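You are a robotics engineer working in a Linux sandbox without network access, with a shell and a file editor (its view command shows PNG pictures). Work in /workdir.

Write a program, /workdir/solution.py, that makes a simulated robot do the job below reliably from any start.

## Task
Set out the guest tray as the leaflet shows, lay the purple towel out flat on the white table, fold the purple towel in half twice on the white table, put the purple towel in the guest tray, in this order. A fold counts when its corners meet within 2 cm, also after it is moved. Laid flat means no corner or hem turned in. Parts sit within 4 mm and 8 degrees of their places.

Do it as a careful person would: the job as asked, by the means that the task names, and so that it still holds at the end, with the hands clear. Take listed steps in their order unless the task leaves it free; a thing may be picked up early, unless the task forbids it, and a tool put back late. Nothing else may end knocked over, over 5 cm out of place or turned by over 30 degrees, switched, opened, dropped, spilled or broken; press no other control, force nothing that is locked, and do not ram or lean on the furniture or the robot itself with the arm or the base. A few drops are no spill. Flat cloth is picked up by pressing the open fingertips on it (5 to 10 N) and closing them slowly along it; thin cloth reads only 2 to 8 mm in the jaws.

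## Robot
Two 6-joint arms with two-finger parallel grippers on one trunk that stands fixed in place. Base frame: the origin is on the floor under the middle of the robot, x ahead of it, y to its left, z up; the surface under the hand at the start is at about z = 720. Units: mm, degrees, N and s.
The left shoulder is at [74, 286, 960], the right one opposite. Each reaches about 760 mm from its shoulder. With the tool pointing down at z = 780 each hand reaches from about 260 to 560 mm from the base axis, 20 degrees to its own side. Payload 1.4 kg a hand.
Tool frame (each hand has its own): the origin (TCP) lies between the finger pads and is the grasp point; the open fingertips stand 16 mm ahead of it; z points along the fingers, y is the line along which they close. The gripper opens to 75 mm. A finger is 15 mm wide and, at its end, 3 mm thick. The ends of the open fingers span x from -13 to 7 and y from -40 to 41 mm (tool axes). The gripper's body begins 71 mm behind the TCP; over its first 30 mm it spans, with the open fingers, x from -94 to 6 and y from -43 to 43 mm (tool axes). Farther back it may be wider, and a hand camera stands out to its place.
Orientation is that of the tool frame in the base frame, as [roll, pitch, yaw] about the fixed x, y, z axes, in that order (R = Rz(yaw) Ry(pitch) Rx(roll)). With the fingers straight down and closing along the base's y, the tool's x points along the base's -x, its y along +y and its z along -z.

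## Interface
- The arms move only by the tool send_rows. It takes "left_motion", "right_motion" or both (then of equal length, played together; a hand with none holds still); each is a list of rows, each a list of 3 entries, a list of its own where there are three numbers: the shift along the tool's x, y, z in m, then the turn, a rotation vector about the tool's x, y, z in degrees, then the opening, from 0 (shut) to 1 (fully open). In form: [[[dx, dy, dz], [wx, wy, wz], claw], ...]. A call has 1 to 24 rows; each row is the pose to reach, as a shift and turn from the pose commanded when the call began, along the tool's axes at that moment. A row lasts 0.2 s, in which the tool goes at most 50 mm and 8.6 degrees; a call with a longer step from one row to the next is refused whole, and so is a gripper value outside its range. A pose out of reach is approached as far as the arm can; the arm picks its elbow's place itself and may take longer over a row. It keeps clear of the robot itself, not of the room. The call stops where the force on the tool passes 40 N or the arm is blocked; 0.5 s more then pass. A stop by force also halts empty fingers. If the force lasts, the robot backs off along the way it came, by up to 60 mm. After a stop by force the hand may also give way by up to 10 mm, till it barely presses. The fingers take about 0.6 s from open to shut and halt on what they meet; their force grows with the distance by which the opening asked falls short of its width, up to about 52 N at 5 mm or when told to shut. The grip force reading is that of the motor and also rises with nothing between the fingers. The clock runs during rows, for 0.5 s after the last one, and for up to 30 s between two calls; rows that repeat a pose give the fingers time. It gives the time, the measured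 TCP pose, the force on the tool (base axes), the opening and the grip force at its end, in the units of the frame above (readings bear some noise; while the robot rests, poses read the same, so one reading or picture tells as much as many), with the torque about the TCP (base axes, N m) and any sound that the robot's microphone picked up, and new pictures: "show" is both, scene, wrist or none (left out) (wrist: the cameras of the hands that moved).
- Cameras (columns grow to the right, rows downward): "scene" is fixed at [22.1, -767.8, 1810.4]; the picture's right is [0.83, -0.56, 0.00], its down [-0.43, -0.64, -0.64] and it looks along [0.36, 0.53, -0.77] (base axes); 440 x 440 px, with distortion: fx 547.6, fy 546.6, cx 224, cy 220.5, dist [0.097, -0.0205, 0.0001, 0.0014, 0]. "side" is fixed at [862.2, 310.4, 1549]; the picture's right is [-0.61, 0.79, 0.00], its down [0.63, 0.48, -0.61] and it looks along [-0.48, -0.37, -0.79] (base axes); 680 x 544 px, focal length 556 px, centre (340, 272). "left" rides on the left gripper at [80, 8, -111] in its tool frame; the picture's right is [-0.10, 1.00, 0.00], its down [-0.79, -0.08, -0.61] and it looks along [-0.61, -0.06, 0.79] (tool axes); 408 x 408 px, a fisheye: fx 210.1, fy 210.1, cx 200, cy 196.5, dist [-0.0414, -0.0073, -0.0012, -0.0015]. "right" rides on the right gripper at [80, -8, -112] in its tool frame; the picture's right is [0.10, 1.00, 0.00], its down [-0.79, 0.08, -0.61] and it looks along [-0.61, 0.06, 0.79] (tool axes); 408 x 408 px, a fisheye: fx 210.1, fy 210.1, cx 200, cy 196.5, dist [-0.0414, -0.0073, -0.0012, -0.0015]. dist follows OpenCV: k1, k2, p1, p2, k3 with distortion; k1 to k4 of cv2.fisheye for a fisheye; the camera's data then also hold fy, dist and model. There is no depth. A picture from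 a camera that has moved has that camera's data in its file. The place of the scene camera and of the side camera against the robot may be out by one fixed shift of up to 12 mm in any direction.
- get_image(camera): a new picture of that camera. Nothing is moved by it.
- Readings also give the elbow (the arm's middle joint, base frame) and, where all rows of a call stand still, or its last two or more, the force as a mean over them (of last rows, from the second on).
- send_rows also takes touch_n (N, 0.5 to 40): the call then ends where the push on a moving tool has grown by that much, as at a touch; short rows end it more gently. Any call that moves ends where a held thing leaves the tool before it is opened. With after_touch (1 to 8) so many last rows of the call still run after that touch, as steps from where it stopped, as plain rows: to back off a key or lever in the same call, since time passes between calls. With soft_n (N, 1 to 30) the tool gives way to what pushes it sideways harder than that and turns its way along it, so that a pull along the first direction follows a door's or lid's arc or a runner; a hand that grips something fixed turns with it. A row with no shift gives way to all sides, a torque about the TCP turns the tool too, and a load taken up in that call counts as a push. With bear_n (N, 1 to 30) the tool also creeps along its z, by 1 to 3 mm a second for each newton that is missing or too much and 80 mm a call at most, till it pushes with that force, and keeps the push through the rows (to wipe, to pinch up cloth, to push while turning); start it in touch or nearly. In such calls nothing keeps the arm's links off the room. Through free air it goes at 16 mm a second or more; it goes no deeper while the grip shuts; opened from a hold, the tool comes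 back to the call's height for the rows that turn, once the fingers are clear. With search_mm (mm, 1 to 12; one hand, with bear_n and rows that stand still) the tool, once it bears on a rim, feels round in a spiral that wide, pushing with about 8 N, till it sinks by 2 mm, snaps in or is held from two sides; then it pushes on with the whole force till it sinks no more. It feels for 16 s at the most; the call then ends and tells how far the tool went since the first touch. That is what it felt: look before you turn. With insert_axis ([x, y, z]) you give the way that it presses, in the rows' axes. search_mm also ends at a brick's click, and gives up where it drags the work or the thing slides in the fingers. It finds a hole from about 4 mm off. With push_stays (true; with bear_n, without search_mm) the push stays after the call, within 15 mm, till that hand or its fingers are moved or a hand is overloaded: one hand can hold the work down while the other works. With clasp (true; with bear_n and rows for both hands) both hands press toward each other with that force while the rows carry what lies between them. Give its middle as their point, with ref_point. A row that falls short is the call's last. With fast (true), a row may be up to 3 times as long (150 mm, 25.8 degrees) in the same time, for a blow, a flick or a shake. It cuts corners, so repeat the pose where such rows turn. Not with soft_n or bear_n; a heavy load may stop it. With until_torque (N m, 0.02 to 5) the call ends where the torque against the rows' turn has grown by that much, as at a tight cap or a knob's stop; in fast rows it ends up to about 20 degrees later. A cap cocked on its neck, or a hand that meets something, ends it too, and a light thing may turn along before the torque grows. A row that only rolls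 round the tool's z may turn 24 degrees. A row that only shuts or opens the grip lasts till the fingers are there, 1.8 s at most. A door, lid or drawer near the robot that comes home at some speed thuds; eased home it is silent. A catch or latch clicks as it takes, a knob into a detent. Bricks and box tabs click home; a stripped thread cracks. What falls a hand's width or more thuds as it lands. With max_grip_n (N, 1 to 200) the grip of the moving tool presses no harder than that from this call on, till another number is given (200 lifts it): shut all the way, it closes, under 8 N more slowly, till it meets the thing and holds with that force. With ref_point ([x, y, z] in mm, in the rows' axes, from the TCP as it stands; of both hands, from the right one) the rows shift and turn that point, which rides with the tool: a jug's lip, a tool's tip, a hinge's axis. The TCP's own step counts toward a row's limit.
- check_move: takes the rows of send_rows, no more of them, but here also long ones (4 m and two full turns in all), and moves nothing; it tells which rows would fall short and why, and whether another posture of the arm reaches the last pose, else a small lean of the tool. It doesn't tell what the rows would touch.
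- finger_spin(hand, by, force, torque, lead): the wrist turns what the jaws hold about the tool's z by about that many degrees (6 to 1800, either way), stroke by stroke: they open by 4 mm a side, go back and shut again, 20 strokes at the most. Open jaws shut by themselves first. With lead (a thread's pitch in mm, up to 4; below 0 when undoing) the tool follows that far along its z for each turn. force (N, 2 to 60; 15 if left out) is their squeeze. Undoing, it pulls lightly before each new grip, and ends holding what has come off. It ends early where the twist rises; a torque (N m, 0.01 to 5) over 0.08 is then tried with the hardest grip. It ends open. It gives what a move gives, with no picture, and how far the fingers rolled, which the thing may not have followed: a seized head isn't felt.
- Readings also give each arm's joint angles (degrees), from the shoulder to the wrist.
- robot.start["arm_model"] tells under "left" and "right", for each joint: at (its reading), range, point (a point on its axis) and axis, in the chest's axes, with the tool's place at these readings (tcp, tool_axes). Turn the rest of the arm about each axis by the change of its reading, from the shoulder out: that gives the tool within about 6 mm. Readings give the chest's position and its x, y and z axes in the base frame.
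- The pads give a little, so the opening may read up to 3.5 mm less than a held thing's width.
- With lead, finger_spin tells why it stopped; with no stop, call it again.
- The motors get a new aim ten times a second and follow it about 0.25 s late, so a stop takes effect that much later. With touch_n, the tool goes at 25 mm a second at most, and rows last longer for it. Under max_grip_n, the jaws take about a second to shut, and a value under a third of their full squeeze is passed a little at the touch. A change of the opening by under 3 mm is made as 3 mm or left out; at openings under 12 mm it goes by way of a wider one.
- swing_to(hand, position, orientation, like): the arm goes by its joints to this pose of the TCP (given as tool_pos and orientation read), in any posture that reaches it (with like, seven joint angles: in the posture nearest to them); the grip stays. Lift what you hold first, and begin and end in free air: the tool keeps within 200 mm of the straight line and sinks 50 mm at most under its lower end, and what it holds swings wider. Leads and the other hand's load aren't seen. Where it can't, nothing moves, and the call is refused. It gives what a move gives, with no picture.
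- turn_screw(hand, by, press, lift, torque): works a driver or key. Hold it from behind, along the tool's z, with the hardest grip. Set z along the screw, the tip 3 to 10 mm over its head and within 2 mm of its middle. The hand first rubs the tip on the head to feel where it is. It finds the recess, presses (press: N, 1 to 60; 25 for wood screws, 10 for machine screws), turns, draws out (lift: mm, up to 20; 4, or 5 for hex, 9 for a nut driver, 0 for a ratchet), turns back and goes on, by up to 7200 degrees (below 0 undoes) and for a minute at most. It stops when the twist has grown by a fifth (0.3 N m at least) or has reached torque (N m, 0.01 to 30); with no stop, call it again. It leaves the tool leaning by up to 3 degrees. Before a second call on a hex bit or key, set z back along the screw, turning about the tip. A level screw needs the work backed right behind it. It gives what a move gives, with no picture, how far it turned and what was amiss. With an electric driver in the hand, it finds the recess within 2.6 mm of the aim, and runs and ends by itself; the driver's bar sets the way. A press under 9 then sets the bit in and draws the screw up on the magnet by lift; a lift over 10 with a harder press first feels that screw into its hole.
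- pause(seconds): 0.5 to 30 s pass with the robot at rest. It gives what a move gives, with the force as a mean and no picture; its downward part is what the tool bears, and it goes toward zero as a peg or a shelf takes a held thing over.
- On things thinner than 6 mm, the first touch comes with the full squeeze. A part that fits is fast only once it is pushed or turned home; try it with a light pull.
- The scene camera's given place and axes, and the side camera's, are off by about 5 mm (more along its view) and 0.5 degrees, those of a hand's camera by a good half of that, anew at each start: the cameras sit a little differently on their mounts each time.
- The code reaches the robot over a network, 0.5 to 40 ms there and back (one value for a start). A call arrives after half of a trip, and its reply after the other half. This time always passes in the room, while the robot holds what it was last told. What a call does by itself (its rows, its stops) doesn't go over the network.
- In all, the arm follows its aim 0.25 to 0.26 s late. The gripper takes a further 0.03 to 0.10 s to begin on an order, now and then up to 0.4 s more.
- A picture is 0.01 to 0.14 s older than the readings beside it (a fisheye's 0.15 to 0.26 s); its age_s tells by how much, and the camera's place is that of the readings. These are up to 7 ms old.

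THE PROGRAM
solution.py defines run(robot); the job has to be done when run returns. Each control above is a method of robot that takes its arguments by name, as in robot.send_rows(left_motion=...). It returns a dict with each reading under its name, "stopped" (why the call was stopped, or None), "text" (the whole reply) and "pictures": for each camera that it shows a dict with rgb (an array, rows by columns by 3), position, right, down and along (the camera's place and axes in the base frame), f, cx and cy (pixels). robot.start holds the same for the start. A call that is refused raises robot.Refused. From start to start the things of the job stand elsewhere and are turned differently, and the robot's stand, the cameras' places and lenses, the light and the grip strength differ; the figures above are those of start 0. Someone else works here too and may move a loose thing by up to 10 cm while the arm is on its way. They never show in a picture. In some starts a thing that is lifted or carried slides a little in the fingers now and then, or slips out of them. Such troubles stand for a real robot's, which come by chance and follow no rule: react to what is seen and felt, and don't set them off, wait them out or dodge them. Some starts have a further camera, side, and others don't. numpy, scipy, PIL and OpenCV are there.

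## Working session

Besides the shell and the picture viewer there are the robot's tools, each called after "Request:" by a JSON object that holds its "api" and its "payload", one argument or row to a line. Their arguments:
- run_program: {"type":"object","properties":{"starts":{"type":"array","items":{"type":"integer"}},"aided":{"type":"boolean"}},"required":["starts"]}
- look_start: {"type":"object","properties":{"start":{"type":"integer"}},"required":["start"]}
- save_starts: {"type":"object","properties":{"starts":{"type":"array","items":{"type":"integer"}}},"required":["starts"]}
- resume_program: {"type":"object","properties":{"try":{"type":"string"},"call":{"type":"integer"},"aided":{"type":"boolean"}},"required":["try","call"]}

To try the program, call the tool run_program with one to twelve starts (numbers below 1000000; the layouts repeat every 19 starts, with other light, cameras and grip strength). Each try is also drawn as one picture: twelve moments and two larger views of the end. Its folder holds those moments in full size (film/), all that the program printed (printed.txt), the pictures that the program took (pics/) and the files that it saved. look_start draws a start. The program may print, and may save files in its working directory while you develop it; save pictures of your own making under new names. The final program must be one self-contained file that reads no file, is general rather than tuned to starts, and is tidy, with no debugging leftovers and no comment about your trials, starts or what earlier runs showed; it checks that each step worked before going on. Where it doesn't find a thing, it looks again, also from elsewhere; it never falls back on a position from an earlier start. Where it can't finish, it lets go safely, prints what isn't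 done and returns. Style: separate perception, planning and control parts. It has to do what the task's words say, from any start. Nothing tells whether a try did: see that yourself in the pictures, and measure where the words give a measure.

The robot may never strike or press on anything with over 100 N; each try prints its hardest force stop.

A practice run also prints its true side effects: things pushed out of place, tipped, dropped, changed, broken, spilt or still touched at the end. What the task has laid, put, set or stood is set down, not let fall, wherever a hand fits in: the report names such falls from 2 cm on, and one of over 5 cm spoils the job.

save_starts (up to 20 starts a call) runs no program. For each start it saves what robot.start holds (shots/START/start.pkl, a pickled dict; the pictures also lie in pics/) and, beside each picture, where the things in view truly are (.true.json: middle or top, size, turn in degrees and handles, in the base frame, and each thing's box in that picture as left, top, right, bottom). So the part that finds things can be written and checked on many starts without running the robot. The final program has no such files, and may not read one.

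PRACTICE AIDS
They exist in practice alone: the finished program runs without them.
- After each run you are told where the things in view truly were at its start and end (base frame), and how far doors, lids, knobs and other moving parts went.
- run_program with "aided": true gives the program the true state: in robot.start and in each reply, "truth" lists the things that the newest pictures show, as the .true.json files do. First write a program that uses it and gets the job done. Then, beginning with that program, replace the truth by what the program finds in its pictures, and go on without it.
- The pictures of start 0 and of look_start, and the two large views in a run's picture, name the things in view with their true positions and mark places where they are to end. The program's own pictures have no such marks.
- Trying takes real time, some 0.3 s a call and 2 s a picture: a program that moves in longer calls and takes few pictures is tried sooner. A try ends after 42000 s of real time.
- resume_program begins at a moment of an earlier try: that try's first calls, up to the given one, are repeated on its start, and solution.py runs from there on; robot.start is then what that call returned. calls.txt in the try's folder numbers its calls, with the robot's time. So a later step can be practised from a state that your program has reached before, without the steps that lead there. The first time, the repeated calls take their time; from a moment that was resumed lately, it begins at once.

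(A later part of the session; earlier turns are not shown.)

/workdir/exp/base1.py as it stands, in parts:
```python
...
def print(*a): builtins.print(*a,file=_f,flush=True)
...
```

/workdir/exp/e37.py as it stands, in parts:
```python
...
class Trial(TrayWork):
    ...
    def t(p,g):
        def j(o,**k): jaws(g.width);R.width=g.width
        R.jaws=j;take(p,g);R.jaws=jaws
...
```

Request:
{"api": "run_program", "payload": {
  "starts": [0,1,2,3,4,5,6,7,8,10,12,14],
  "aided": true
}}

```text
start 0: the program ran to its end; ended at 286 s after 216 calls; force stops 0; side effects: none; picture: runs/043_start0/film.png
truly, at the start (base frame, mm): small shampoo bottle middle [465.0, -385.0, 770.0], turned -83.0 degrees; small conditioner bottle middle [530.0, -315.0, 770.0], turned -84.0 degrees; small body wash bottle middle [530.0, -385.0, 770.0], turned -97.0 degrees; small lotion bottle middle [465.0, -315.0, 770.0], turned -97.0 degrees; china soap dish middle [375.0, -323.0, 736.0], turned -88.0 degrees; guest soap middle [290.0, -395.0, 739.0], turned -92.0 degrees; cotton pad jar middle [387.0, -403.0, 756.0], turned -90.0 degrees; wooden jar lid middle [278.0, -320.0, 737.0], turned -88.0 degrees; purple towel middle [584.0, 277.0, 733.0], its own corners [[713.0, 147.0, 727.0], [669.0, 414.0, 723.0], [427.0, 391.0, 725.0], [495.0, 143.0, 723.0]], 53% lying open; white table top [615.0, -260.0, 720.0], turned -90.0 degrees; guest tray top [405.0, -55.0, 734.0], turned -90.0 degrees; green work board middle [395.0, -190.0, 724.0], turned -90.0 degrees; bamboo guest tray middle [405.0, -112.0, 741.0], turned -90.0 degrees; guest tray leaflet middle [755.0, -262.0, 853.0], turned -97.0 degrees
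truly, at the end (base frame, mm): small shampoo bottle middle [465.0, -385.0, 770.0], turned -83.0 degrees; small conditioner bottle middle [530.0, -315.0, 770.0], turned -84.0 degrees; small body wash bottle middle [530.0, -385.0, 770.0], turned -97.0 degrees; small lotion bottle middle [465.0, -315.0, 770.0], turned -97.0 degrees; china soap dish middle [342.0, -225.0, 742.0], turned 90.0 degrees; guest soap middle [290.0, -395.0, 739.0], turned -92.0 degrees; cotton pad jar middle [387.0, -403.0, 756.0], turned -90.0 degrees; wooden jar lid middle [278.0, -320.0, 737.0], turned -88.0 degrees; purple towel middle [584.0, 277.0, 733.0], its own corners [[713.0, 147.0, 727.0], [669.0, 414.0, 723.0], [427.0, 391.0, 725.0], [495.0, 143.0, 723.0]], 53% lying open; white table top [615.0, -260.0, 720.0], turned -90.0 degrees; guest tray top [405.0, -55.0, 734.0], turned -90.0 degrees; green work board middle [395.0, -190.0, 724.0], turned -90.0 degrees; bamboo guest tray middle [406.0, -112.0, 741.0], turned -90.0 degrees; guest tray leaflet middle [755.0, -262.0, 853.0], turned -97.0 degrees

start 1: the program ran to its end; ended at 276 s after 203 calls; force stops 0; side effects: none; picture: runs/043_start1/film.png
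truly, at the start (base frame, mm): small shampoo bottle middle [420.0, -409.0, 770.0], turned 45.0 degrees; small conditioner bottle middle [495.0, -301.0, 770.0], turned 177.0 degrees; small body wash bottle middle [480.0, -385.0, 770.0], turned -97.0 degrees; small lotion bottle middle [396.0, -299.0, 770.0], turned -4.0 degrees; china soap dish middle [325.0, -323.0, 736.0], turned -88.0 degrees; guest soap middle [240.0, -395.0, 739.0], turned -92.0 degrees; cotton pad jar middle [337.0, -403.0, 756.0], turned -90.0 degrees; wooden jar lid middle [228.0, -320.0, 737.0], turned -88.0 degrees; purple towel middle [547.0, 276.0, 733.0], its own corners [[581.0, 96.0, 727.0], [695.0, 342.0, 723.0], [482.0, 459.0, 725.0], [399.0, 215.0, 723.0]], 54% lying open; white table top [565.0, -260.0, 720.0], turned -90.0 degrees; guest tray top [355.0, -55.0, 734.0], turned -90.0 degrees; bamboo guest tray middle [355.0, -112.0, 741.0], turned -90.0 degrees; green work board middle [345.0, -190.0, 724.0], turned -90.0 degrees; guest tray leaflet middle [648.0, -135.0, 853.0], turned -89.0 degrees
truly, at the end (base frame, mm): small shampoo bottle middle [420.0, -409.0, 770.0], turned 45.0 degrees; small conditioner bottle middle [495.0, -301.0, 770.0], turned 177.0 degrees; small body wash bottle middle [480.0, -385.0, 770.0], turned -97.0 degrees; small lotion bottle middle [396.0, -299.0, 770.0], turned -4.0 degrees; china soap dish middle [290.0, -225.0, 742.0], turned 90.0 degrees; guest soap middle [240.0, -395.0, 739.0], turned -92.0 degrees; cotton pad jar middle [337.0, -403.0, 756.0], turned -90.0 degrees; wooden jar lid middle [228.0, -320.0, 737.0], turned -88.0 degrees; purple towel middle [547.0, 276.0, 733.0], its own corners [[581.0, 96.0, 727.0], [695.0,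 342.0, 723.0], [482.0, 459.0, 725.0], [399.0, 215.0, 723.0]], 54% lying open; white table top [565.0, -260.0, 720.0], turned -90.0 degrees; guest tray top [354.0, -55.0, 734.0], turned -90.0 degrees; green work board middle [345.0, -190.0, 724.0], turned -90.0 degrees; bamboo guest tray middle [354.0, -112.0, 741.0], turned -90.0 degrees; guest tray leaflet middle [648.0, -135.0, 853.0], turned -89.0 degrees

start 2: the program ran to its end; ended at 220 s after 162 calls; force stops 0; side effects: none; picture: runs/043_start2/film.png
truly, at the start (base frame, mm): small shampoo bottle middle [415.0, -435.0, 770.0], turned -83.0 degrees; small conditioner bottle middle [488.0, -356.0, 770.0], turned -94.0 degrees; small body wash bottle middle [480.0, -435.0, 770.0], turned -97.0 degrees; small lotion bottle middle [415.0, -365.0, 770.0], turned -97.0 degrees; china soap dish middle [325.0, -373.0, 736.0], turned -88.0 degrees; guest soap middle [240.0, -445.0, 739.0], turned -92.0 degrees; cotton pad jar middle [354.0, -460.0, 756.0], turned -68.0 degrees; wooden jar lid middle [228.0, -370.0, 737.0], turned -88.0 degrees; purple towel middle [569.0, 234.0, 733.0], its own corners [[618.0, 57.0, 727.0], [711.0, 312.0, 723.0], [489.0, 411.0, 725.0], [426.0, 160.0, 723.0]], 54% lying open; white table top [565.0, -310.0, 720.0], turned -90.0 degrees; guest tray top [355.0, -105.0, 734.0], turned -90.0 degrees; bamboo guest tray middle [355.0, -162.0, 741.0], turned -90.0 degrees; green work board middle [345.0, -240.0, 724.0], turned -90.0 degrees
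truly, at the end (base frame, mm): small shampoo bottle middle [415.0, -435.0, 770.0], turned -83.0 degrees; small conditioner bottle middle [488.0, -356.0, 770.0], turned -94.0 degrees; small body wash bottle middle [480.0, -435.0, 770.0], turned -97.0 degrees; small lotion bottle middle [415.0, -365.0, 770.0], turned -97.0 degrees; china soap dish middle [291.0, -276.0, 744.0], turned 90.0 degrees; guest soap middle [240.0, -445.0, 739.0], turned -92.0 degrees; cotton pad jar middle [354.0, -460.0, 756.0], turned -68.0 degrees; wooden jar lid middle [228.0, -370.0, 737.0], turned -88.0 degrees; purple towel middle [569.0, 234.0, 733.0], its own corners [[618.0, 57.0, 727.0], [711.0, 312.0, 723.0], [489.0, 411.0, 725.0], [426.0, 160.0, 723.0]], 54% lying open; white table top [565.0, -310.0, 720.0], turned -90.0 degrees; guest tray top [355.0, -105.0, 734.0], turned -90.0 degrees; green work board middle [345.0, -240.0, 724.0], turned -90.0 degrees; bamboo guest tray middle [355.0, -162.0, 741.0], turned -90.0 degrees; guest tray leaflet middle [666.0, -341.0, 853.0], turned -91.0 degrees

start 3: the program ran to its end; ended at 273 s after 209 calls; force stops 0; side effects: none; picture: runs/043_start3/film.png
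truly, at the start (base frame, mm): small shampoo bottle middle [415.0, -535.0, 770.0], turned -83.0 degrees; small conditioner bottle middle [472.0, -473.0, 770.0], turned -117.0 degrees; small body wash bottle middle [494.0, -548.0, 770.0], turned 58.0 degrees; small lotion bottle middle [415.0, -465.0, 770.0], turned -97.0 degrees; china soap dish middle [325.0, -473.0, 736.0], turned -88.0 degrees; guest soap middle [240.0, -545.0, 739.0], turned -92.0 degrees; cotton pad jar middle [308.0, -548.0, 756.0], turned 90.0 degrees; wooden jar lid middle [228.0, -470.0, 737.0], turned -88.0 degrees; purple towel middle [564.0, 101.0, 733.0], its own corners [[630.0, -70.0, 727.0], [698.0, 193.0, 723.0], [467.0, 269.0, 725.0], [429.0, 14.0, 723.0]], 54% lying open; white table top [565.0, -410.0, 720.0], turned -90.0 degrees; guest tray top [355.0, -205.0, 734.0], turned -90.0 degrees; bamboo guest tray middle [355.0, -262.0, 741.0], turned -90.0 degrees; green work board middle [345.0, -340.0, 724.0], turned -90.0 degrees
truly, at the end (base frame, mm): small shampoo bottle middle [415.0, -535.0, 770.0], turned -83.0 degrees; small conditioner bottle middle [472.0, -473.0, 770.0], turned -117.0 degrees; small body wash bottle middle [494.0, -548.0, 770.0], turned 58.0 degrees; small lotion bottle middle [415.0, -465.0, 770.0], turned -97.0 degrees; china soap dish middle [289.0, -376.0, 745.0], turned -90.0 degrees; guest soap middle [240.0, -545.0, 739.0], turned -92.0 degrees; cotton pad jar middle [308.0, -548.0, 756.0], turned 90.0 degrees; wooden jar lid middle [228.0, -470.0, 737.0], turned -88.0 degrees; purple towel middle [564.0, 101.0, 733.0], its own corners [[630.0, -70.0, 727.0], [698.0, 193.0, 723.0], [467.0, 269.0, 725.0], [429.0, 14.0, 723.0]], 54% lying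 open; white table top [565.0, -410.0, 720.0], turned -90.0 degrees; guest tray top [355.0, -205.0, 734.0], turned -90.0 degrees; green work board middle [345.0, -340.0, 724.0], turned -90.0 degrees; bamboo guest tray middle [355.0, -262.0, 741.0], turned -90.0 degrees; guest tray leaflet middle [680.0, -424.0, 853.0], turned -94.0 degrees

start 4: the program ran to its end; ended at 221 s after 167 calls; force stops 0; side effects: none; picture: runs/043_start4/film.png
truly, at the start (base frame, mm): small shampoo bottle middle [416.0, -413.0, 770.0], turned -79.0 degrees; small conditioner bottle middle [493.0, -369.0, 770.0], turned -118.0 degrees; small body wash bottle middle [480.0, -435.0, 770.0], turned -97.0 degrees; small lotion bottle middle [415.0, -365.0, 770.0], turned -97.0 degrees; china soap dish middle [325.0, -373.0, 736.0], turned -88.0 degrees; guest soap middle [240.0, -445.0, 739.0], turned -92.0 degrees; cotton pad jar middle [337.0, -453.0, 756.0], turned -90.0 degrees; wooden jar lid middle [228.0, -370.0, 737.0], turned -88.0 degrees; purple towel middle [539.0, 226.0, 733.0], its own corners [[567.0, 45.0, 727.0], [689.0, 288.0, 723.0], [479.0, 411.0, 725.0], [389.0, 170.0, 723.0]], 54% lying open; white table top [565.0, -310.0, 720.0], turned -90.0 degrees; guest tray top [355.0, -105.0, 734.0], turned -90.0 degrees; bamboo guest tray middle [355.0, -162.0, 741.0], turned -90.0 degrees; green work board middle [345.0, -240.0, 724.0], turned -90.0 degrees
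truly, at the end (base frame, mm): small shampoo bottle middle [416.0, -413.0, 770.0], turned -79.0 degrees; small conditioner bottle middle [493.0, -369.0, 770.0], turned -118.0 degrees; small body wash bottle middle [480.0, -435.0, 770.0], turned -97.0 degrees; small lotion bottle middle [415.0, -365.0, 770.0], turned -97.0 degrees; china soap dish middle [291.0, -276.0, 742.0], turned 90.0 degrees; guest soap middle [240.0, -445.0, 739.0], turned -92.0 degrees; cotton pad jar middle [337.0, -453.0, 756.0], turned -90.0 degrees; wooden jar lid middle [228.0, -370.0, 737.0], turned -88.0 degrees; purple towel middle [539.0, 226.0, 733.0], its own corners [[567.0, 45.0, 727.0], [689.0, 288.0, 723.0], [479.0, 411.0, 725.0], [389.0, 170.0, 723.0]], 54% lying open; white table top [565.0, -310.0, 720.0], turned -90.0 degrees; guest tray top [355.0, -105.0, 734.0], turned -90.0 degrees; green work board middle [345.0, -240.0, 724.0], turned -90.0 degrees; bamboo guest tray middle [355.0, -162.0, 741.0], turned -90.0 degrees; guest tray leaflet middle [692.0, -210.0, 853.0], turned -85.0 degrees

start 5: the program ran to its end; ended at 269 s after 204 calls; force stops 0; side effects: none; picture: runs/043_start5/film.png
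truly, at the start (base frame, mm): small shampoo bottle middle [412.0, -472.0, 770.0], turned -106.0 degrees; small conditioner bottle middle [480.0, -415.0, 770.0], turned -84.0 degrees; small body wash bottle middle [480.0, -485.0, 770.0], turned -97.0 degrees; small lotion bottle middle [415.0, -415.0, 770.0], turned -97.0 degrees; china soap dish middle [325.0, -423.0, 736.0], turned -88.0 degrees; guest soap middle [240.0, -495.0, 739.0], turned -92.0 degrees; cotton pad jar middle [337.0, -503.0, 756.0], turned -90.0 degrees; wooden jar lid middle [228.0, -420.0, 737.0], turned -88.0 degrees; purple towel middle [529.0, 171.0, 733.0], its own corners [[549.0, -11.0, 727.0], [681.0, 226.0, 723.0], [477.0, 358.0, 725.0], [376.0, 121.0, 723.0]], 54% lying open; white table top [565.0, -360.0, 720.0], turned -90.0 degrees; guest tray top [355.0, -155.0, 734.0], turned -90.0 degrees; green work board middle [345.0, -290.0, 724.0], turned -90.0 degrees; bamboo guest tray middle [355.0, -212.0, 741.0], turned -90.0 degrees; guest tray leaflet middle [673.0, -268.0, 853.0], turned -99.0 degrees
truly, at the end (base frame, mm): small shampoo bottle middle [412.0, -472.0, 770.0], turned -106.0 degrees; small conditioner bottle middle [480.0, -415.0, 770.0], turned -84.0 degrees; small body wash bottle middle [480.0, -485.0, 770.0], turned -97.0 degrees; small lotion bottle middle [415.0, -415.0, 770.0], turned -97.0 degrees; china soap dish middle [291.0, -325.0, 742.0], turned -90.0 degrees; guest soap middle [240.0, -495.0, 739.0], turned -92.0 degrees; cotton pad jar middle [337.0, -503.0, 756.0], turned -90.0 degrees; wooden jar lid middle [228.0, -420.0, 737.0], turned -88.0 degrees; purple towel middle [529.0, 171.0, 733.0], its own corners [[549.0, -11.0, 727.0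], [681.0, 226.0, 723.0], [477.0, 358.0, 725.0], [376.0, 121.0, 723.0]], 54% lying open; white table top [565.0, -360.0, 720.0], turned -90.0 degrees; guest tray top [355.0, -155.0, 734.0], turned -90.0 degrees; green work board middle [345.0, -290.0, 724.0], turned -90.0 degrees; bamboo guest tray middle [356.0, -212.0, 741.0], turned -90.0 degrees; guest tray leaflet middle [673.0, -268.0, 853.0], turned -99.0 degrees

start 6: the program ran to its end; ended at 204 s after 108 calls; force stops 0; side effects: none; picture: runs/043_start6/film.png
truly, at the start (base frame, mm): small shampoo bottle middle [419.0, -410.0, 770.0], turned 89.0 degrees; small conditioner bottle middle [480.0, -365.0, 770.0], turned -84.0 degrees; small body wash bottle middle [480.0, -435.0, 770.0], turned -97.0 degrees; small lotion bottle middle [415.0, -365.0, 770.0], turned -97.0 degrees; china soap dish middle [325.0, -373.0, 736.0], turned -88.0 degrees; guest soap middle [240.0, -445.0, 739.0], turned -92.0 degrees; cotton pad jar middle [352.0, -469.0, 756.0], turned -22.0 degrees; wooden jar lid middle [228.0, -370.0, 737.0], turned -88.0 degrees; purple towel middle [524.0, 222.0, 733.0], its own corners [[579.0, 47.0, 727.0], [663.0, 305.0, 723.0], [438.0, 396.0, 725.0], [384.0, 144.0, 723.0]], 54% lying open; white table top [565.0, -310.0, 720.0], turned -90.0 degrees; guest tray top [355.0, -105.0, 734.0], turned -90.0 degrees; green work board middle [345.0, -240.0, 724.0], turned -90.0 degrees; bamboo guest tray middle [355.0, -162.0, 741.0], turned -90.0 degrees; guest tray leaflet middle [678.0, -303.0, 853.0], turned -97.0 degrees
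truly, at the end (base frame, mm): small shampoo bottle middle [419.0, -410.0, 770.0], turned 89.0 degrees; small conditioner bottle middle [480.0, -365.0, 770.0], turned -84.0 degrees; small body wash bottle middle [480.0, -435.0, 770.0], turned -97.0 degrees; small lotion bottle middle [415.0, -365.0, 770.0], turned -97.0 degrees; china soap dish middle [292.0, -274.0, 745.0], turned 89.0 degrees; guest soap middle [240.0, -445.0, 739.0], turned -92.0 degrees; cotton pad jar middle [352.0, -469.0, 756.0], turned -22.0 degrees; wooden jar lid middle [228.0, -370.0, 737.0], turned -88.0 degrees; purple towel middle [524.0, 222.0, 733.0], its own corners [[579.0, 47.0, 727.0], [663.0, 305.0, 723.0], [438.0, 396.0, 725.0], [384.0, 144.0, 723.0]], 54% lying open; white table top [565.0, -310.0, 720.0], turned -90.0 degrees; guest tray top [355.0, -105.0, 734.0], turned -90.0 degrees; green work board middle [345.0, -240.0, 724.0], turned -90.0 degrees; bamboo guest tray middle [355.0, -162.0, 741.0], turned -90.0 degrees; guest tray leaflet middle [678.0, -303.0, 853.0], turned -97.0 degrees

start 7: the program ran to its end; ended at 278 s after 207 calls; force stops 0; side effects: none; picture: runs/043_start7/film.png
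truly, at the start (base frame, mm): small shampoo bottle middle [402.0, -365.0, 770.0], turned -173.0 degrees; small conditioner bottle middle [480.0, -265.0, 770.0], turned -84.0 degrees; small body wash bottle middle [480.0, -335.0, 770.0], turned -97.0 degrees; small lotion bottle middle [415.0, -265.0, 770.0], turned -97.0 degrees; china soap dish middle [325.0, -273.0, 736.0], turned -88.0 degrees; guest soap middle [240.0, -345.0, 739.0], turned -92.0 degrees; cotton pad jar middle [337.0, -353.0, 756.0], turned -90.0 degrees; wooden jar lid middle [228.0, -270.0, 737.0], turned -88.0 degrees; purple towel middle [464.0, 329.0, 733.0], its own corners [[498.0, 149.0, 727.0], [612.0, 396.0, 723.0], [398.0, 512.0, 725.0], [316.0, 268.0, 723.0]], 54% lying open; white table top [565.0, -210.0, 720.0], turned -90.0 degrees; guest tray top [355.0, -5.0, 734.0], turned -90.0 degrees; bamboo guest tray middle [355.0, -62.0, 741.0], turned -90.0 degrees; green work board middle [345.0, -140.0, 724.0], turned -90.0 degrees
truly, at the end (base frame, mm): small shampoo bottle middle [402.0, -365.0, 770.0], turned -173.0 degrees; small conditioner bottle middle [480.0, -265.0, 770.0], turned -84.0 degrees; small body wash bottle middle [480.0, -335.0, 770.0], turned -97.0 degrees; small lotion bottle middle [415.0, -265.0, 770.0], turned -97.0 degrees; china soap dish middle [290.0, -176.0, 742.0], turned -90.0 degrees; guest soap middle [240.0, -345.0, 739.0], turned -92.0 degrees; cotton pad jar middle [310.0, -339.0, 756.0], turned -87.0 degrees; wooden jar lid middle [228.0, -270.0, 737.0], turned -88.0 degrees; purple towel middle [464.0, 329.0, 733.0], its own corners [[498.0, 149.0, 727.0], [612.0, 396.0, 723.0], [398.0, 512.0, 725.0], [316.0, 268.0, 723.0]], 54%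 lying open; white table top [565.0, -210.0, 720.0], turned -90.0 degrees; guest tray top [355.0, -5.0, 734.0], turned -90.0 degrees; green work board middle [345.0, -140.0, 724.0], turned -90.0 degrees; bamboo guest tray middle [355.0, -62.0, 741.0], turned -90.0 degrees; guest tray leaflet middle [671.0, -221.0, 853.0], turned -104.0 degrees

start 8: the program ran to its end; ended at 222 s after 159 calls; force stops 0; side effects: none; picture: runs/043_start8/film.png
truly, at the start (base frame, mm): small shampoo bottle middle [415.0, -435.0, 770.0], turned -83.0 degrees; small conditioner bottle middle [480.0, -365.0, 770.0], turned -84.0 degrees; small body wash bottle middle [480.0, -435.0, 770.0], turned -97.0 degrees; small lotion bottle middle [415.0, -365.0, 770.0], turned -97.0 degrees; china soap dish middle [325.0, -373.0, 736.0], turned -88.0 degrees; guest soap middle [266.0, -464.0, 739.0], turned 86.0 degrees; cotton pad jar middle [337.0, -453.0, 756.0], turned -90.0 degrees; wooden jar lid middle [228.0, -370.0, 737.0], turned -88.0 degrees; purple towel middle [510.0, 218.0, 733.0], its own corners [[566.0, 43.0, 727.0], [649.0, 301.0, 723.0], [423.0, 392.0, 725.0], [370.0, 139.0, 723.0]], 54% lying open; white table top [565.0, -310.0, 720.0], turned -90.0 degrees; guest tray top [355.0, -105.0, 734.0], turned -90.0 degrees; green work board middle [345.0, -240.0, 724.0], turned -90.0 degrees; bamboo guest tray middle [355.0, -162.0, 741.0], turned -90.0 degrees; guest tray leaflet middle [675.0, -307.0, 853.0], turned -103.0 degrees
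truly, at the end (base frame, mm): small shampoo bottle middle [415.0, -435.0, 770.0], turned -83.0 degrees; small conditioner bottle middle [480.0, -365.0, 770.0], turned -84.0 degrees; small body wash bottle middle [480.0, -435.0, 770.0], turned -97.0 degrees; small lotion bottle middle [415.0, -365.0, 770.0], turned -97.0 degrees; china soap dish middle [289.0, -276.0, 745.0], turned 90.0 degrees; guest soap middle [266.0, -464.0, 739.0], turned 86.0 degrees; cotton pad jar middle [337.0, -453.0, 756.0], turned -90.0 degrees; wooden jar lid middle [228.0, -370.0, 737.0], turned -88.0 degrees; purple towel middle [510.0, 218.0, 733.0], its own corners [[566.0, 43.0, 727.0], [649.0, 301.0, 723.0], [423.0, 392.0, 725.0], [370.0, 139.0, 723.0]], 54% lying open; white table top [565.0, -310.0, 720.0], turned -90.0 degrees; guest tray top [355.0, -105.0, 734.0], turned -90.0 degrees; green work board middle [345.0, -240.0, 724.0], turned -90.0 degrees; bamboo guest tray middle [355.0, -162.0, 741.0], turned -90.0 degrees; guest tray leaflet middle [675.0, -307.0, 853.0], turned -103.0 degrees

start 10: the program ran to its end; ended at 268 s after 207 calls; force stops 0; side effects: none; picture: runs/043_start10/film.png
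truly, at the start (base frame, mm): small shampoo bottle middle [421.0, -505.0, 770.0], turned -33.0 degrees; small conditioner bottle middle [480.0, -415.0, 770.0], turned -84.0 degrees; small body wash bottle middle [480.0, -485.0, 770.0], turned -97.0 degrees; small lotion bottle middle [415.0, -415.0, 770.0], turned -97.0 degrees; china soap dish middle [325.0, -423.0, 736.0], turned -88.0 degrees; guest soap middle [240.0, -495.0, 739.0], turned -92.0 degrees; cotton pad jar middle [337.0, -503.0, 756.0], turned -90.0 degrees; wooden jar lid middle [228.0, -420.0, 737.0], turned -88.0 degrees; purple towel middle [490.0, 188.0, 733.0], its own corners [[517.0, 7.0, 727.0], [640.0, 249.0, 723.0], [431.0, 374.0, 725.0], [340.0, 132.0, 723.0]], 54% lying open; white table top [565.0, -360.0, 720.0], turned -90.0 degrees; guest tray top [355.0, -155.0, 734.0], turned -90.0 degrees; green work board middle [345.0, -290.0, 724.0], turned -90.0 degrees; bamboo guest tray middle [355.0, -212.0, 741.0], turned -90.0 degrees; guest tray leaflet middle [639.0, -300.0, 853.0], turned -88.0 degrees
truly, at the end (base frame, mm): small shampoo bottle middle [421.0, -505.0, 770.0], turned -33.0 degrees; small conditioner bottle middle [480.0, -415.0, 770.0], turned -84.0 degrees; small body wash bottle middle [480.0, -485.0, 770.0], turned -97.0 degrees; small lotion bottle middle [415.0, -415.0, 770.0], turned -97.0 degrees; china soap dish middle [292.0, -326.0, 742.0], turned 90.0 degrees; guest soap middle [240.0, -495.0, 739.0], turned -92.0 degrees; cotton pad jar middle [337.0, -503.0, 756.0], turned -90.0 degrees; wooden jar lid middle [228.0, -420.0, 737.0], turned -88.0 degrees; purple towel middle [490.0, 188.0, 733.0], its own corners [[517.0, 7.0, 727.0], [640.0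, 249.0, 723.0], [431.0, 374.0, 725.0], [340.0, 132.0, 723.0]], 54% lying open; white table top [565.0, -360.0, 720.0], turned -90.0 degrees; guest tray top [355.0, -155.0, 734.0], turned -90.0 degrees; green work board middle [345.0, -290.0, 724.0], turned -90.0 degrees; bamboo guest tray middle [355.0, -212.0, 741.0], turned -90.0 degrees; guest tray leaflet middle [639.0, -300.0, 853.0], turned -88.0 degrees

start 12: the program ran to its end; ended at 248 s after 190 calls; force stops 0; side effects: none; picture: runs/043_start12/film.png
truly, at the start (base frame, mm): small shampoo bottle middle [407.0, -429.0, 770.0], turned -24.0 degrees; small conditioner bottle middle [475.0, -351.0, 770.0], turned 54.0 degrees; small body wash bottle middle [480.0, -435.0, 770.0], turned -97.0 degrees; small lotion bottle middle [415.0, -365.0, 770.0], turned -97.0 degrees; china soap dish middle [325.0, -373.0, 736.0], turned -88.0 degrees; guest soap middle [240.0, -445.0, 739.0], turned -92.0 degrees; cotton pad jar middle [337.0, -453.0, 756.0], turned -90.0 degrees; wooden jar lid middle [228.0, -370.0, 737.0], turned -88.0 degrees; purple towel middle [529.0, 217.0, 733.0], its own corners [[585.0, 42.0, 727.0], [668.0, 300.0, 723.0], [442.0, 391.0, 725.0], [389.0, 138.0, 723.0]], 54% lying open; white table top [565.0, -310.0, 720.0], turned -90.0 degrees; guest tray top [355.0, -105.0, 734.0], turned -90.0 degrees; bamboo guest tray middle [355.0, -162.0, 741.0], turned -90.0 degrees; green work board middle [345.0, -240.0, 724.0], turned -90.0 degrees
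truly, at the end (base frame, mm): small shampoo bottle middle [407.0, -429.0, 770.0], turned -24.0 degrees; small conditioner bottle middle [475.0, -351.0, 770.0], turned 54.0 degrees; small body wash bottle middle [480.0, -435.0, 770.0], turned -97.0 degrees; small lotion bottle middle [415.0, -365.0, 770.0], turned -97.0 degrees; china soap dish middle [292.0, -276.0, 744.0], turned 90.0 degrees; guest soap middle [240.0, -445.0, 739.0], turned -92.0 degrees; cotton pad jar middle [337.0, -453.0, 756.0], turned -90.0 degrees; wooden jar lid middle [228.0, -370.0, 737.0], turned -88.0 degrees; purple towel middle [529.0, 217.0, 733.0], its own corners [[585.0, 42.0, 727.0], [668.0, 300.0, 723.0], [442.0, 391.0, 725.0], [389.0, 138.0, 723.0]], 54% lying open; white table top [565.0, -310.0, 720.0], turned -90.0 degrees; guest tray top [356.0, -105.0, 734.0], turned -90.0 degrees; green work board middle [345.0, -240.0, 724.0], turned -90.0 degrees; bamboo guest tray middle [356.0, -162.0, 741.0], turned -90.0 degrees; guest tray leaflet middle [651.0, -344.0, 853.0], turned -91.0 degrees

start 14: the program ran to its end; ended at 259 s after 196 calls; force stops 0; side effects: none; picture: runs/043_start14/film.png
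truly, at the start (base frame, mm): small shampoo bottle middle [415.0, -435.0, 770.0], turned -83.0 degrees; small conditioner bottle middle [473.0, -402.0, 770.0], turned 173.0 degrees; small body wash bottle middle [472.0, -470.0, 770.0], turned -104.0 degrees; small lotion bottle middle [415.0, -365.0, 770.0], turned -97.0 degrees; china soap dish middle [325.0, -373.0, 736.0], turned -88.0 degrees; guest soap middle [258.0, -442.0, 739.0], turned 81.0 degrees; cotton pad jar middle [337.0, -453.0, 756.0], turned -90.0 degrees; wooden jar lid middle [228.0, -370.0, 737.0], turned -88.0 degrees; purple towel middle [519.0, 215.0, 733.0], its own corners [[580.0, 42.0, 727.0], [655.0, 303.0, 723.0], [426.0, 386.0, 725.0], [382.0, 131.0, 723.0]], 54% lying open; white table top [565.0, -310.0, 720.0], turned -90.0 degrees; guest tray top [355.0, -105.0, 734.0], turned -90.0 degrees; bamboo guest tray middle [355.0, -162.0, 741.0], turned -90.0 degrees; green work board middle [345.0, -240.0, 724.0], turned -90.0 degrees
truly, at the end (base frame, mm): small shampoo bottle middle [415.0, -435.0, 770.0], turned -83.0 degrees; small conditioner bottle middle [473.0, -402.0, 770.0], turned 173.0 degrees; small body wash bottle middle [472.0, -470.0, 770.0], turned -104.0 degrees; small lotion bottle middle [415.0, -365.0, 770.0], turned -97.0 degrees; china soap dish middle [291.0, -276.0, 742.0], turned 90.0 degrees; guest soap middle [258.0, -442.0, 739.0], turned 81.0 degrees; cotton pad jar middle [337.0, -453.0, 756.0], turned -90.0 degrees; wooden jar lid middle [228.0, -370.0, 737.0], turned -88.0 degrees; purple towel middle [519.0, 215.0, 733.0], its own corners [[580.0, 42.0, 727.0], [655.0, 303.0, 723.0], [426.0, 386.0, 725.0], [382.0, 131.0, 723.0]], 54% lying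 open; white table top [565.0, -310.0, 720.0], turned -90.0 degrees; guest tray top [355.0, -105.0, 734.0], turned -90.0 degrees; green work board middle [345.0, -240.0, 724.0], turned -90.0 degrees; bamboo guest tray middle [355.0, -162.0, 741.0], turned -90.0 degrees; guest tray leaflet middle [674.0, -218.0, 853.0], turned -103.0 degrees
```

```bash
cd /workdir; cat > t108.py <<'E'
import re,glob,sys,collections
R=collections.defaultdict(list)
for f in sorted(glob.glob(f'runs/{sys.argv[1]}_start*/out.txt')):
    s=f.split('start')[1].split('/')[0]
    for l in open(f):
        if l.startswith('TROUBLE') or l.startswith('CRASH'): print(s,l.strip()[:150])
        if l.startswith('TRIAL'):
            v=re.search(r'\(.*?\)',l).group(0);h=re.search(r'hand (\S+)',l).group(1)[:-2]
            st=re.findall(r' (\w)\((\S+) (\S+) (\S+) t(\S+) y(\S+)\|(\S+) (\S+) (\S+) f',l)
            nH=sum(x[0]=='H' for x in st);i=max(k for k,x in enumerate(st) if x[0]=='H')
            R[v].append(f'{s:>2} h{h:>2} n{nH} '+' '.join(f'{x[0]}({x[1]},{x[2]},{x[3]} t{x[4]} y{int(x[5])-90 if int(x[5])>0 else int(x[5])+90}'+(f'|{x[8]})' if x[0]=='D' else ')') for x in st[i:] if x[0] not in 'U'))
for v in R: print(v);print('\n'.join(R[v]))
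E
python t108.py 043; grep -h TRIAL runs/043_start0/out.txt | head -1
```

```text
6 TROUBLE the soap dish isn't where it was
6 TROUBLE the soap dish isn't where it was
6 TROUBLE the soap dish isn't where it was
6 TROUBLE the soap dish isn't where it was
6 TROUBLE the soap dish isn't where it was
8 TROUBLE the fingers have no room at the soap dish
('A', 5, 3, 5, 0)
 0 h 1 n2 H(-2,0,9 t5 y0) D(-3,1,3 t5 y0|4.6) P(-1,1,4 t6 y0) O(-0,1,0 t0 y0) E(-0,1,0 t0 y0)
 1 h 1 n1 H(-4,1,8 t5 y0) D(-5,0,4 t5 y0|5.0) P(-2,0,4 t6 y0) O(-0,1,0 t0 y0) E(-0,1,0 t0 y0)
10 h 1 n2 H(-3,2,10 t7 y-1) D(-3,2,6 t7 y0|6.8) P(-2,1,6 t8 y0) O(1,2,3 t5 y0) E(1,2,3 t5 y0)
12 h 1 n1 H(-3,0,10 t5 y0) D(-3,0,3 t5 y0|4.8) P(-3,0,5 t6 y0) O(-0,1,0 t0 y0) E(-0,1,0 t0 y0)
14 h 1 n4 H(-4,3,10 t5 y0) D(-7,3,7 t6 y-1|7.8) O(-7,2,5 t0 y-1) E(-7,2,5 t0 y-1)
 2 h 1 n1 H(-2,0,12 t5 y0) D(-4,0,3 t5 y0|3.7) P(-4,0,4 t6 y0) O(-0,1,0 t0 y0) E(-0,1,0 t0 y0)
 3 h 1 n1 H(-2,0,9 t5 y0) D(-3,0,3 t5 y0|4.5) P(-2,0,4 t6 y0) O(-0,0,0 t0 y0) E(-0,0,0 t0 y0)
 4 h 1 n1 H(-1,1,12 t4 y0) D(-5,0,3 t5 y0|3.8) P(-5,0,5 t6 y0) O(-0,1,0 t0 y0) E(-0,1,0 t0 y0)
 5 h 1 n4 H(-2,-3,10 t5 y0) D(-3,-2,6 t6 y0|8.1) O(-6,-1,3 t4 y1) E(-6,-1,3 t4 y1)
 6 h 1 n2 H(-1,2,11 t5 y-1) D(-4,1,6 t5 y-1|5.7) P(-4,1,7 t7 y-1) O(1,2,3 t5 y-1) E(1,2,3 t5 y-1)
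 7 h-1 n1 H(4,0,11 t5 y0) D(1,-1,3 t5 y0|3.6) P(-0,-1,4 t6 y0) O(-1,0,0 t0 y0) E(-1,0,0 t0 y0)
 8 h 1 n1 H(-3,0,10 t5 y0) D(-3,0,4 t5 y0|3.9) P(-2,0,5 t7 y0) O(-2,0,3 t4 y0) E(-2,0,3 t4 y0)
('B', 1.5, 4)
 0 h-1 n4 H(2,-4,23 t6 y0) D(2,-5,12 t6 y0|-3.8) O(2,-4,5 t0 y0) N(2,-4,5 t0 y0) E(2,-4,5 t0 y0)
 1 h 1 n1 H(-2,1,6 t0 y0) D(-3,1,3 t3 y0|2.5) O(-3,1,3 t4 y0) N(-0,0,0 t0 y0) E(-0,0,0 t0 y0)
10 h 1 n2 H(-1,1,8 t3 y0) D(-2,1,5 t6 y0|3.1) O(-2,0,3 t4 y0) N(-0,0,2 t4 y0) E(-0,0,2 t4 y0)
12 h 1 n1 H(-2,1,8 t0 y0) D(-1,1,2 t4 y0|0.6) O(-2,1,3 t4 y0) N(1,0,0 t0 y0) E(1,0,0 t0 y0)
14 h 1 n1 H(-2,1,8 t0 y0) D(-3,1,2 t4 y0|0.4) O(-3,1,3 t4 y0) N(-0,0,0 t0 y0) E(-0,0,0 t0 y0)
 2 h 1 n1 H(-1,1,8 t0 y0) D(-2,1,2 t4 y0|0.1) O(-2,1,3 t4 y0) N(-0,0,2 t4 y0) E(-0,0,2 t4 y0)
 3 h 1 n4 H(-4,-1,5 t2 y0) D(-3,-1,5 t3 y0|6.4) O(-5,0,3 t4 y0) N(1,0,0 t0 y0) E(1,0,0 t0 y0)
 4 h 1 n1 H(-1,0,8 t0 y0) D(-2,0,3 t3 y0|1.2) O(-2,0,3 t4 y0) N(1,0,0 t0 y0) E(1,0,0 t0 y0)
 5 h 1 n1 H(-2,-1,9 t1 y0) D(-2,-1,3 t4 y-1|0.1) O(-2,-1,3 t4 y-1) N(1,-1,0 t0 y0) E(1,-1,0 t0 y0)
 7 h-1 n4 H(3,3,6 t1 y-1) D(3,2,5 t2 y-1|7.4) O(3,2,5 t0 y0) N(2,1,5 t7 y0) E(-1,2,3 t5 y0)
('E', 1, 7)
 0 h-1 n1 H(2,0,7 t1 y0) D(1,0,3 t4 y0|0.2) P(1,0,2 t4 y0) O(-1,0,0 t0 y0) E(-1,0,0 t0 y0)
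 1 h 1 n1 H(-1,1,7 t0 y0) D(-2,1,2 t4 y0|1.3) P(-2,1,2 t4 y0) O(-2,1,3 t4 y0) E(-2,1,3 t4 y0)
10 h 1 n4 H(-3,3,6 t3 y0) D(-2,3,5 t3 y0|5.6) O(-3,3,5 t0 y0) E(-3,3,5 t0 y0)
12 h 1 n3 H(1,1,9 t2 y0) D(1,1,2 t5 y0|4.3) P(2,1,3 t5 y0) O(2,1,2 t5 y0) E(2,1,2 t5 y0)
14 h 1 n1 H(-2,1,7 t1 y-1) D(-1,1,3 t4 y0|0.8) P(-1,1,2 t4 y0) O(-1,1,2 t4 y0) E(-1,1,2 t4 y0)
 2 h 1 n1 H(-1,1,8 t0 y0) D(-2,1,3 t3 y0|2.2) P(-2,1,3 t3 y0) O(-1,1,2 t4 y0) E(-1,1,2 t4 y0)
 3 h 1 n1 H(-1,-1,7 t0 y0) D(-3,0,2 t4 y0|1.3) P(-3,0,2 t4 y0) O(-2,0,3 t4 y0) E(-2,0,3 t4 y0)
 4 h 1 n1 H(-2,0,8 t1 y0) D(-3,0,2 t4 y0|-0.0) P(-3,0,3 t4 y0) O(-2,0,3 t4 y0) E(-2,0,3 t4 y0)
 5 h 1 n4 H(-2,7,27 t5 y0) D(-5,7,17 t5 y0|-2.0) P(-2,8,17 t5 y0) O(-1,7,9 t16 y1) E(-1,7,9 t16 y1)
 7 h-1 n1 H(2,1,8 t0 y0) D(-1,0,0 t0 y0|0.7) P(-1,0,1 t1 y0) O(-1,0,0 t0 y0) E(-1,0,0 t0 y0)
 8 h 1 n1 H(-1,1,8 t0 y0) D(-3,0,2 t4 y0|0.4) P(-3,0,2 t4 y0) O(-1,0,2 t4 y0) E(-1,0,2 t4 y0)
('B', -0.5, 4)
 0 h-1 n3 H(2,0,9 t0 y0) D(-1,-1,0 t0 y0|0.6) O(-1,-1,0 t0 y0) N(-1,0,0 t0 y0) E(-1,0,0 t0 y0)
 1 h 1 n4 H(-2,-4,28 t6 y0) D(-3,-5,16 t6 y0|-3.2) O(-3,-4,5 t0 y0) N(-3,-4,5 t0 y0) E(-3,-4,5 t0 y0)
10 h 1 n1 H(1,1,6 t0 y0) D(-0,0,2 t5 y0|3.1) O(-0,0,0 t0 y0) N(1,0,0 t0 y0) E(1,0,0 t0 y0)
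12 h 1 n1 H(1,1,7 t0 y0) D(-0,0,3 t3 y0|1.3) O(-0,0,2 t4 y0) N(2,0,0 t0 y0) E(2,0,0 t0 y0)
14 h 1 n1 H(-2,0,8 t0 y0) D(-3,0,2 t4 y0|-0.5) O(-3,0,3 t4 y0) N(1,0,0 t0 y0) E(1,0,0 t0 y0)
 2 h 1 n1 H(-0,0,9 t1 y0) D(-0,1,0 t1 y0|0.4) O(-0,1,0 t0 y0) N(1,0,0 t0 y0) E(1,0,0 t0 y0)
 3 h-1 n1 H(2,-1,7 t0 y0) D(-1,0,0 t0 y0|0.9) O(-1,0,0 t0 y0) N(-1,0,0 t0 y0) E(-1,0,0 t0 y0)
 4 h 1 n1 H(1,1,9 t1 y0) D(-1,0,2 t4 y0|-0.4) O(-1,0,2 t4 y0) N(-0,0,0 t0 y0) E(-0,0,0 t0 y0)
 5 h 1 n1 H(-0,0,12 t15 y0) D(1,0,7 t15 y0|1.2) O(-0,1,2 t5 y0) N(1,1,2 t5 y0) E(1,1,2 t5 y0)
 7 h-1 n4 H(-1,2,6 t1 y-1) D(-1,2,5 t0 y-1|6.6) O(-0,1,5 t6 y-1) N(-1,2,5 t0 y-1) E(-1,2,5 t0 y-1)
 8 h 1 n1 H(-0,1,8 t0 y0) D(-1,1,0 t0 y0|-0.2) O(-1,1,0 t0 y0) N(1,1,0 t0 y0) E(1,1,0 t0 y0)
('D', -1)
 0 h-1 n1 H(-0,0,6 t1 y0) D(-1,0,0 t0 y0|0.0) O(-1,0,0 t0 y0) E(-1,0,0 t0 y0)
 1 h 1 n2 H(-0,1,6 t0 y0) D(-1,1,0 t0 y0|0.9) O(-1,0,0 t0 y0) E(-1,0,0 t0 y0)
10 h 1 n1 H(1,1,8 t1 y-1) D(-1,1,0 t0 y0|0.8) O(-1,1,0 t0 y0) E(-1,1,0 t0 y0)
12 h 1 n2 H(1,1,9 t2 y0) D(-0,0,3 t4 y0|2.0) O(-0,0,2 t4 y0) E(-0,0,2 t4 y0)
14 h 1 n1 H(-0,0,8 t1 y0) D(-1,0,0 t0 y0|0.5) O(-0,0,0 t0 y0) E(-0,0,0 t0 y0)
 2 h 1 n1 H(-0,0,7 t0 y0) D(-0,0,0 t0 y0|0.2) O(-0,0,0 t0 y0) E(-0,0,0 t0 y0)
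 3 h 1 n4 H(-0,-1,6 t0 y0) D(-1,0,0 t0 y0|1.5) O(-1,0,0 t0 y0) E(-1,0,0 t0 y0)
 4 h 1 n1 H(-0,1,9 t1 y0) D(-1,1,3 t3 y0|1.9) O(-1,1,2 t4 y0) E(-1,1,2 t4 y0)
 5 h 1 n1 H(-0,0,6 t0 y0) D(-1,0,0 t0 y0|1.1) O(-1,1,0 t0 y0) E(-1,1,0 t0 y0)
 7 h-1 n1 H(-0,0,7 t0 y0) D(-1,0,0 t0 y0|0.5) O(-1,-1,0 t0 y0) E(-1,-1,0 t0 y0)
 8 h 1 n1 H(1,1,7 t0 y0) D(-1,0,2 t4 y0|0.0) O(-1,0,2 t4 y0) E(-1,0,2 t4 y0)
('B', 0.5, 2.5)
 0 h-1 n1 H(-1,0,5 t1 y0) D(-1,0,0 t1 y0|0.7) O(-0,1,0 t0 y0) N(-0,1,0 t0 y0) E(-0,1,0 t0 y0)
 1 h 1 n2 H(-2,0,7 t1 y0) D(-2,0,2 t4 y0|1.9) O(-3,0,3 t4 y0) N(-1,0,2 t4 y0) E(-1,0,2 t4 y0)
10 h 1 n1 H(-1,0,9 t1 y0) D(-1,0,2 t4 y0|0.4) O(-1,0,2 t4 y0) N(-0,0,0 t0 y0) E(-0,0,0 t0 y0)
12 h 1 n1 H(-0,-1,9 t0 y0) D(-1,0,2 t4 y0|0.6) O(-1,0,3 t4 y0) N(-0,0,2 t4 y0) E(-0,0,2 t4 y0)
14 h 1 n1 H(-1,1,9 t0 y0) D(-2,0,2 t4 y0|0.4) O(-2,0,3 t4 y0) N(-0,0,0 t0 y0) E(-0,0,0 t0 y0)
 2 h 1 n1 H(-2,0,7 t0 y0) D(-3,1,2 t4 y0|0.2) O(-3,1,3 t4 y0) N(-1,1,0 t0 y0) E(-1,1,0 t0 y0)
 3 h 1 n1 H(-1,0,7 t0 y0) D(-1,0,0 t0 y0|1.1) O(-1,0,0 t0 y0) N(1,0,0 t0 y0) E(1,0,0 t0 y0)
 4 h 1 n1 H(-1,0,9 t1 y-1) D(-1,0,3 t3 y0|0.5) O(-1,0,2 t4 y0) N(1,0,0 t0 y0) E(1,0,0 t0 y0)
 5 h-1 n2 H(2,-1,10 t0 y0) D(-0,-1,0 t0 y0|0.3) O(-0,-1,0 t0 y0) N(-0,-1,0 t0 y0) E(-0,-1,0 t0 y0)
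 7 h-1 n1 H(2,3,8 t0 y0) D(-1,0,0 t0 y0|0.5) O(-1,0,0 t0 y0) N(-1,0,0 t0 y0) E(-1,0,0 t0 y0)
 8 h 1 n1 H(-0,1,8 t0 y0) D(-1,1,3 t3 y0|0.6) O(-1,1,2 t4 y0) N(-0,1,2 t4 y0) E(-0,1,2 t4 y0)
TRIAL ('A', 5, 3, 5, 0) hand 1.0 H(-2 2 10 t4 y-90|-2.4 0.8 11.0 f-0,0) D(-3 1 8 t5 y-90|-3.2 0.3 8.9 f1,7) H(-2 0 9 t5 y-90|-2.7 -1.1 10.8 f-1,-0) D(-3 1 3 t5 y-90|-3.5 0.2 4.6 f0,4) P(-1 1 4 t6 y-90|-0.9 -1.5 5.3 f-2,3) U(2 1 5 t6 y-90|1.8 -1.4 6.6 f-1,-1) O(-0 1 0 t0 y-90|2.4 -1.0 6.3 f-0,0) E(-0 1 0 t0 y-90|4.3 -0.7 52.5 f-0,0) tray [405.0, -112.0, 741.0]
```

```bash
cd /workdir && for s in 5 0 1 7 14 10 3 6; do echo == $s; grep -h TRIAL runs/043_start$s/out.txt | grep -E "H\(.*H\(.*H\(|t15" | sed -E 's/ f-?[0-9]+,/ f/g; s/ y-?(90|89|91)//g; s/ [UOEN]\([^)]*\)//g; s/tray.*//' | cut -c1-420; done
```

```text
== 5
TRIAL ('A', 5, 3, 5, 0) hand 1.0 H(-2 -1 10 t5|-2.1 -0.3 11.7 f-0) D(-2 -1 8 t5|-1.1 -0.3 8.9 f8) H(-1 -2 13 t5|-0.9 -0.7 14.7 f-0) D(-1 -2 8 t5|-0.5 -1.3 8.9 f8) H(-1 -2 11 t5|-1.5 0.1 12.1 f0) D(-3 -1 7 t6|-2.0 0.5 7.9 f8) H(-2 -3 10 t5|-1.7 -0.4 12.7 f-0) D(-3 -2 6 t6|-1.8 -0.2 8.1 f8) 
TRIAL ('E', 1, 7) hand 1.0 H(-2 -1 8 t0|-1.4 -0.3 8.4 f0) D(-3 -1 5 t2|-2.0 0.7 4.6 f9) H(-1 -3 5 t2|-0.6 -0.1 7.1 f1) D(-1 -2 2 t5|-0.1 0.2 4.5 f10) H(-0 -3 4 t5|-0.2 0.6 8.0 f-1) D(-0 -3 3 t5|0.2 -0.1 6.2 f1) H(-2 7 27 t5|-1.2 0.8 9.1 f0) D(-5 7 17 t5|-4.6 1.7 -2.0 f3) P(-2 8 17 t5|-1.2 2.6 -1.4 f-0) 
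TRIAL ('B', -0.5, 4) hand 1.0 H(-0 0 12 t15|0.7 1.2 6.5 f-0) D(1 0 7 t15|0.8 1.2 1.2 f6) 
== 0
TRIAL ('B', 1.5, 4) hand -1.0 H(3 2 7 t0|2.4 1.0 7.9 f-0) D(2 1 5 t3|1.5 0.1 4.1 f11) H(2 2 6 t3|1.3 0.7 7.5 f1) D(2 2 5 t5|1.0 -0.4 5.3 f10) H(4 1 5 t5|2.7 -1.6 8.5 f2) D(4 1 5 t7|2.5 -1.1 6.3 f14) H(2 -4 23 t6|1.1 -0.1 7.1 f0) D(2 -5 12 t6|0.5 -0.4 -3.8 f0) 
TRIAL ('B', -0.5, 4) hand -1.0 H(-0 1 7 t0|-1.0 0.3 8.3 f-1) D(-1 0 4 t1|-1.5 -0.4 5.3 f11) H(-1 0 8 t0|-1.7 0.0 9.0 f0) D(-2 -1 4 t1|-3.3 -2.0 4.9 f2) H(2 0 9 t0|1.0 -0.5 9.5 f0) D(-1 -1 0 t0|-2.0 -1.2 0.6 f6) 
== 1
TRIAL ('B', -0.5, 4) hand 1.0 H(-0 1 6 t0|0.2 0.5 7.8 f1) D(1 1 4 t3|0.5 0.7 4.4 f8) H(-2 2 6 t2|-2.0 0.3 8.7 f0) D(-2 2 5 t3|-1.3 -0.0 5.8 f10) H(-0 2 4 t2|0.3 -0.1 8.2 f1) D(-1 2 2 t5|0.1 -0.5 5.5 f10) H(-2 -4 28 t6|-1.3 1.3 8.7 f0) D(-3 -5 16 t6|-3.0 1.1 -3.2 f0) 
== 7
TRIAL ('B', 1.5, 4) hand -1.0 H(2 2 7 t1|1.6 0.5 8.6 f0) D(2 2 5 t1|1.2 0.5 5.5 f11) H(3 2 7 t1|1.9 0.5 9.1 f0) D(2 1 5 t2|0.7 -0.9 6.7 f3) H(4 2 7 t2|2.6 0.4 9.8 f-0) D(2 1 5 t2|1.1 -1.0 7.3 f3) H(3 3 6 t1|2.1 1.1 8.6 f1) D(3 2 5 t2|1.7 0.8 7.4 f11) 
TRIAL ('B', -0.5, 4) hand -1.0 H(1 1 8 t1|0.1 0.2 8.9 f-0) D(-1 -1 5 t0|-2.2 -1.5 5.5 f2) H(1 1 8 t0|0.5 -0.2 9.3 f0) D(-1 -1 4 t1|-2.2 -1.7 5.9 f2) H(1 0 8 t0|-0.2 0.1 9.6 f-0) D(1 1 5 t2|0.2 0.4 4.8 f11) H(-1 2 6 t1|-1.9 0.5 7.6 f-0) D(-1 2 5 t0|-1.8 0.9 6.6 f12) 
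== 14
TRIAL ('A', 5, 3, 5, 0) hand 1.0 H(-3 1 10 t5|-2.8 0.3 10.5 f0) D(-4 1 7 t5|-4.0 0.0 7.0 f8) H(-3 2 11 t5|-3.0 0.6 12.8 f1) D(-4 1 7 t5|-3.0 -0.1 7.4 f9) H(-2 2 11 t5|-1.9 0.4 12.6 f1) D(-5 1 7 t5|-3.6 -0.2 8.4 f8) H(-4 3 10 t5|-3.0 1.6 12.0 f0) D(-7 3 7 t6|-5.2 1.0 7.8 f9) 
== 10
TRIAL ('E', 1, 7) hand 1.0 H(-1 1 7 t1|-0.5 0.5 7.8 f-1) D(-1 1 5 t3|-0.9 -0.6 4.5 f10) H(-2 1 8 t2|-1.2 -0.5 9.7 f-0) D(-2 1 5 t4|-1.4 -0.7 4.3 f10) H(-1 3 7 t3|0.6 0.6 9.0 f0) D(-0 3 5 t4|0.8 0.1 5.0 f11) H(-3 3 6 t3|-1.6 0.6 8.8 f1) D(-2 3 5 t3|-1.0 0.8 5.6 f11) 
== 3
TRIAL ('D', -1) hand 1.0 H(1 -2 7 t0|1.1 -0.2 8.7 f-1) D(-0 -1 4 t1|0.6 0.5 6.0 f8) H(-2 -2 5 t1|-1.2 0.2 7.4 f-1) D(-2 -2 5 t1|-1.2 -0.2 6.7 f9) H(1 -1 7 t1|1.4 0.3 8.7 f0) D(1 -1 5 t0|1.6 0.5 6.9 f12) H(-0 -1 6 t0|0.1 0.8 7.9 f-0) D(-1 0 0 t0|-0.9 1.0 1.5 f6) 
TRIAL ('B', 1.5, 4) hand 1.0 H(-2 -2 7 t0|-1.1 -0.3 7.9 f0) D(-2 -1 5 t1|-1.8 0.1 5.5 f9) H(-2 -1 6 t0|-1.4 0.2 8.2 f1) D(-2 -1 5 t2|-1.7 0.7 6.3 f10) H(-2 -2 6 t1|-0.8 -0.1 8.6 f0) D(-1 -2 5 t3|-0.5 -0.3 6.1 f10) H(-4 -1 5 t2|-2.8 1.0 7.9 f0) D(-3 -1 5 t3|-2.2 0.9 6.4 f10) 
== 6
```

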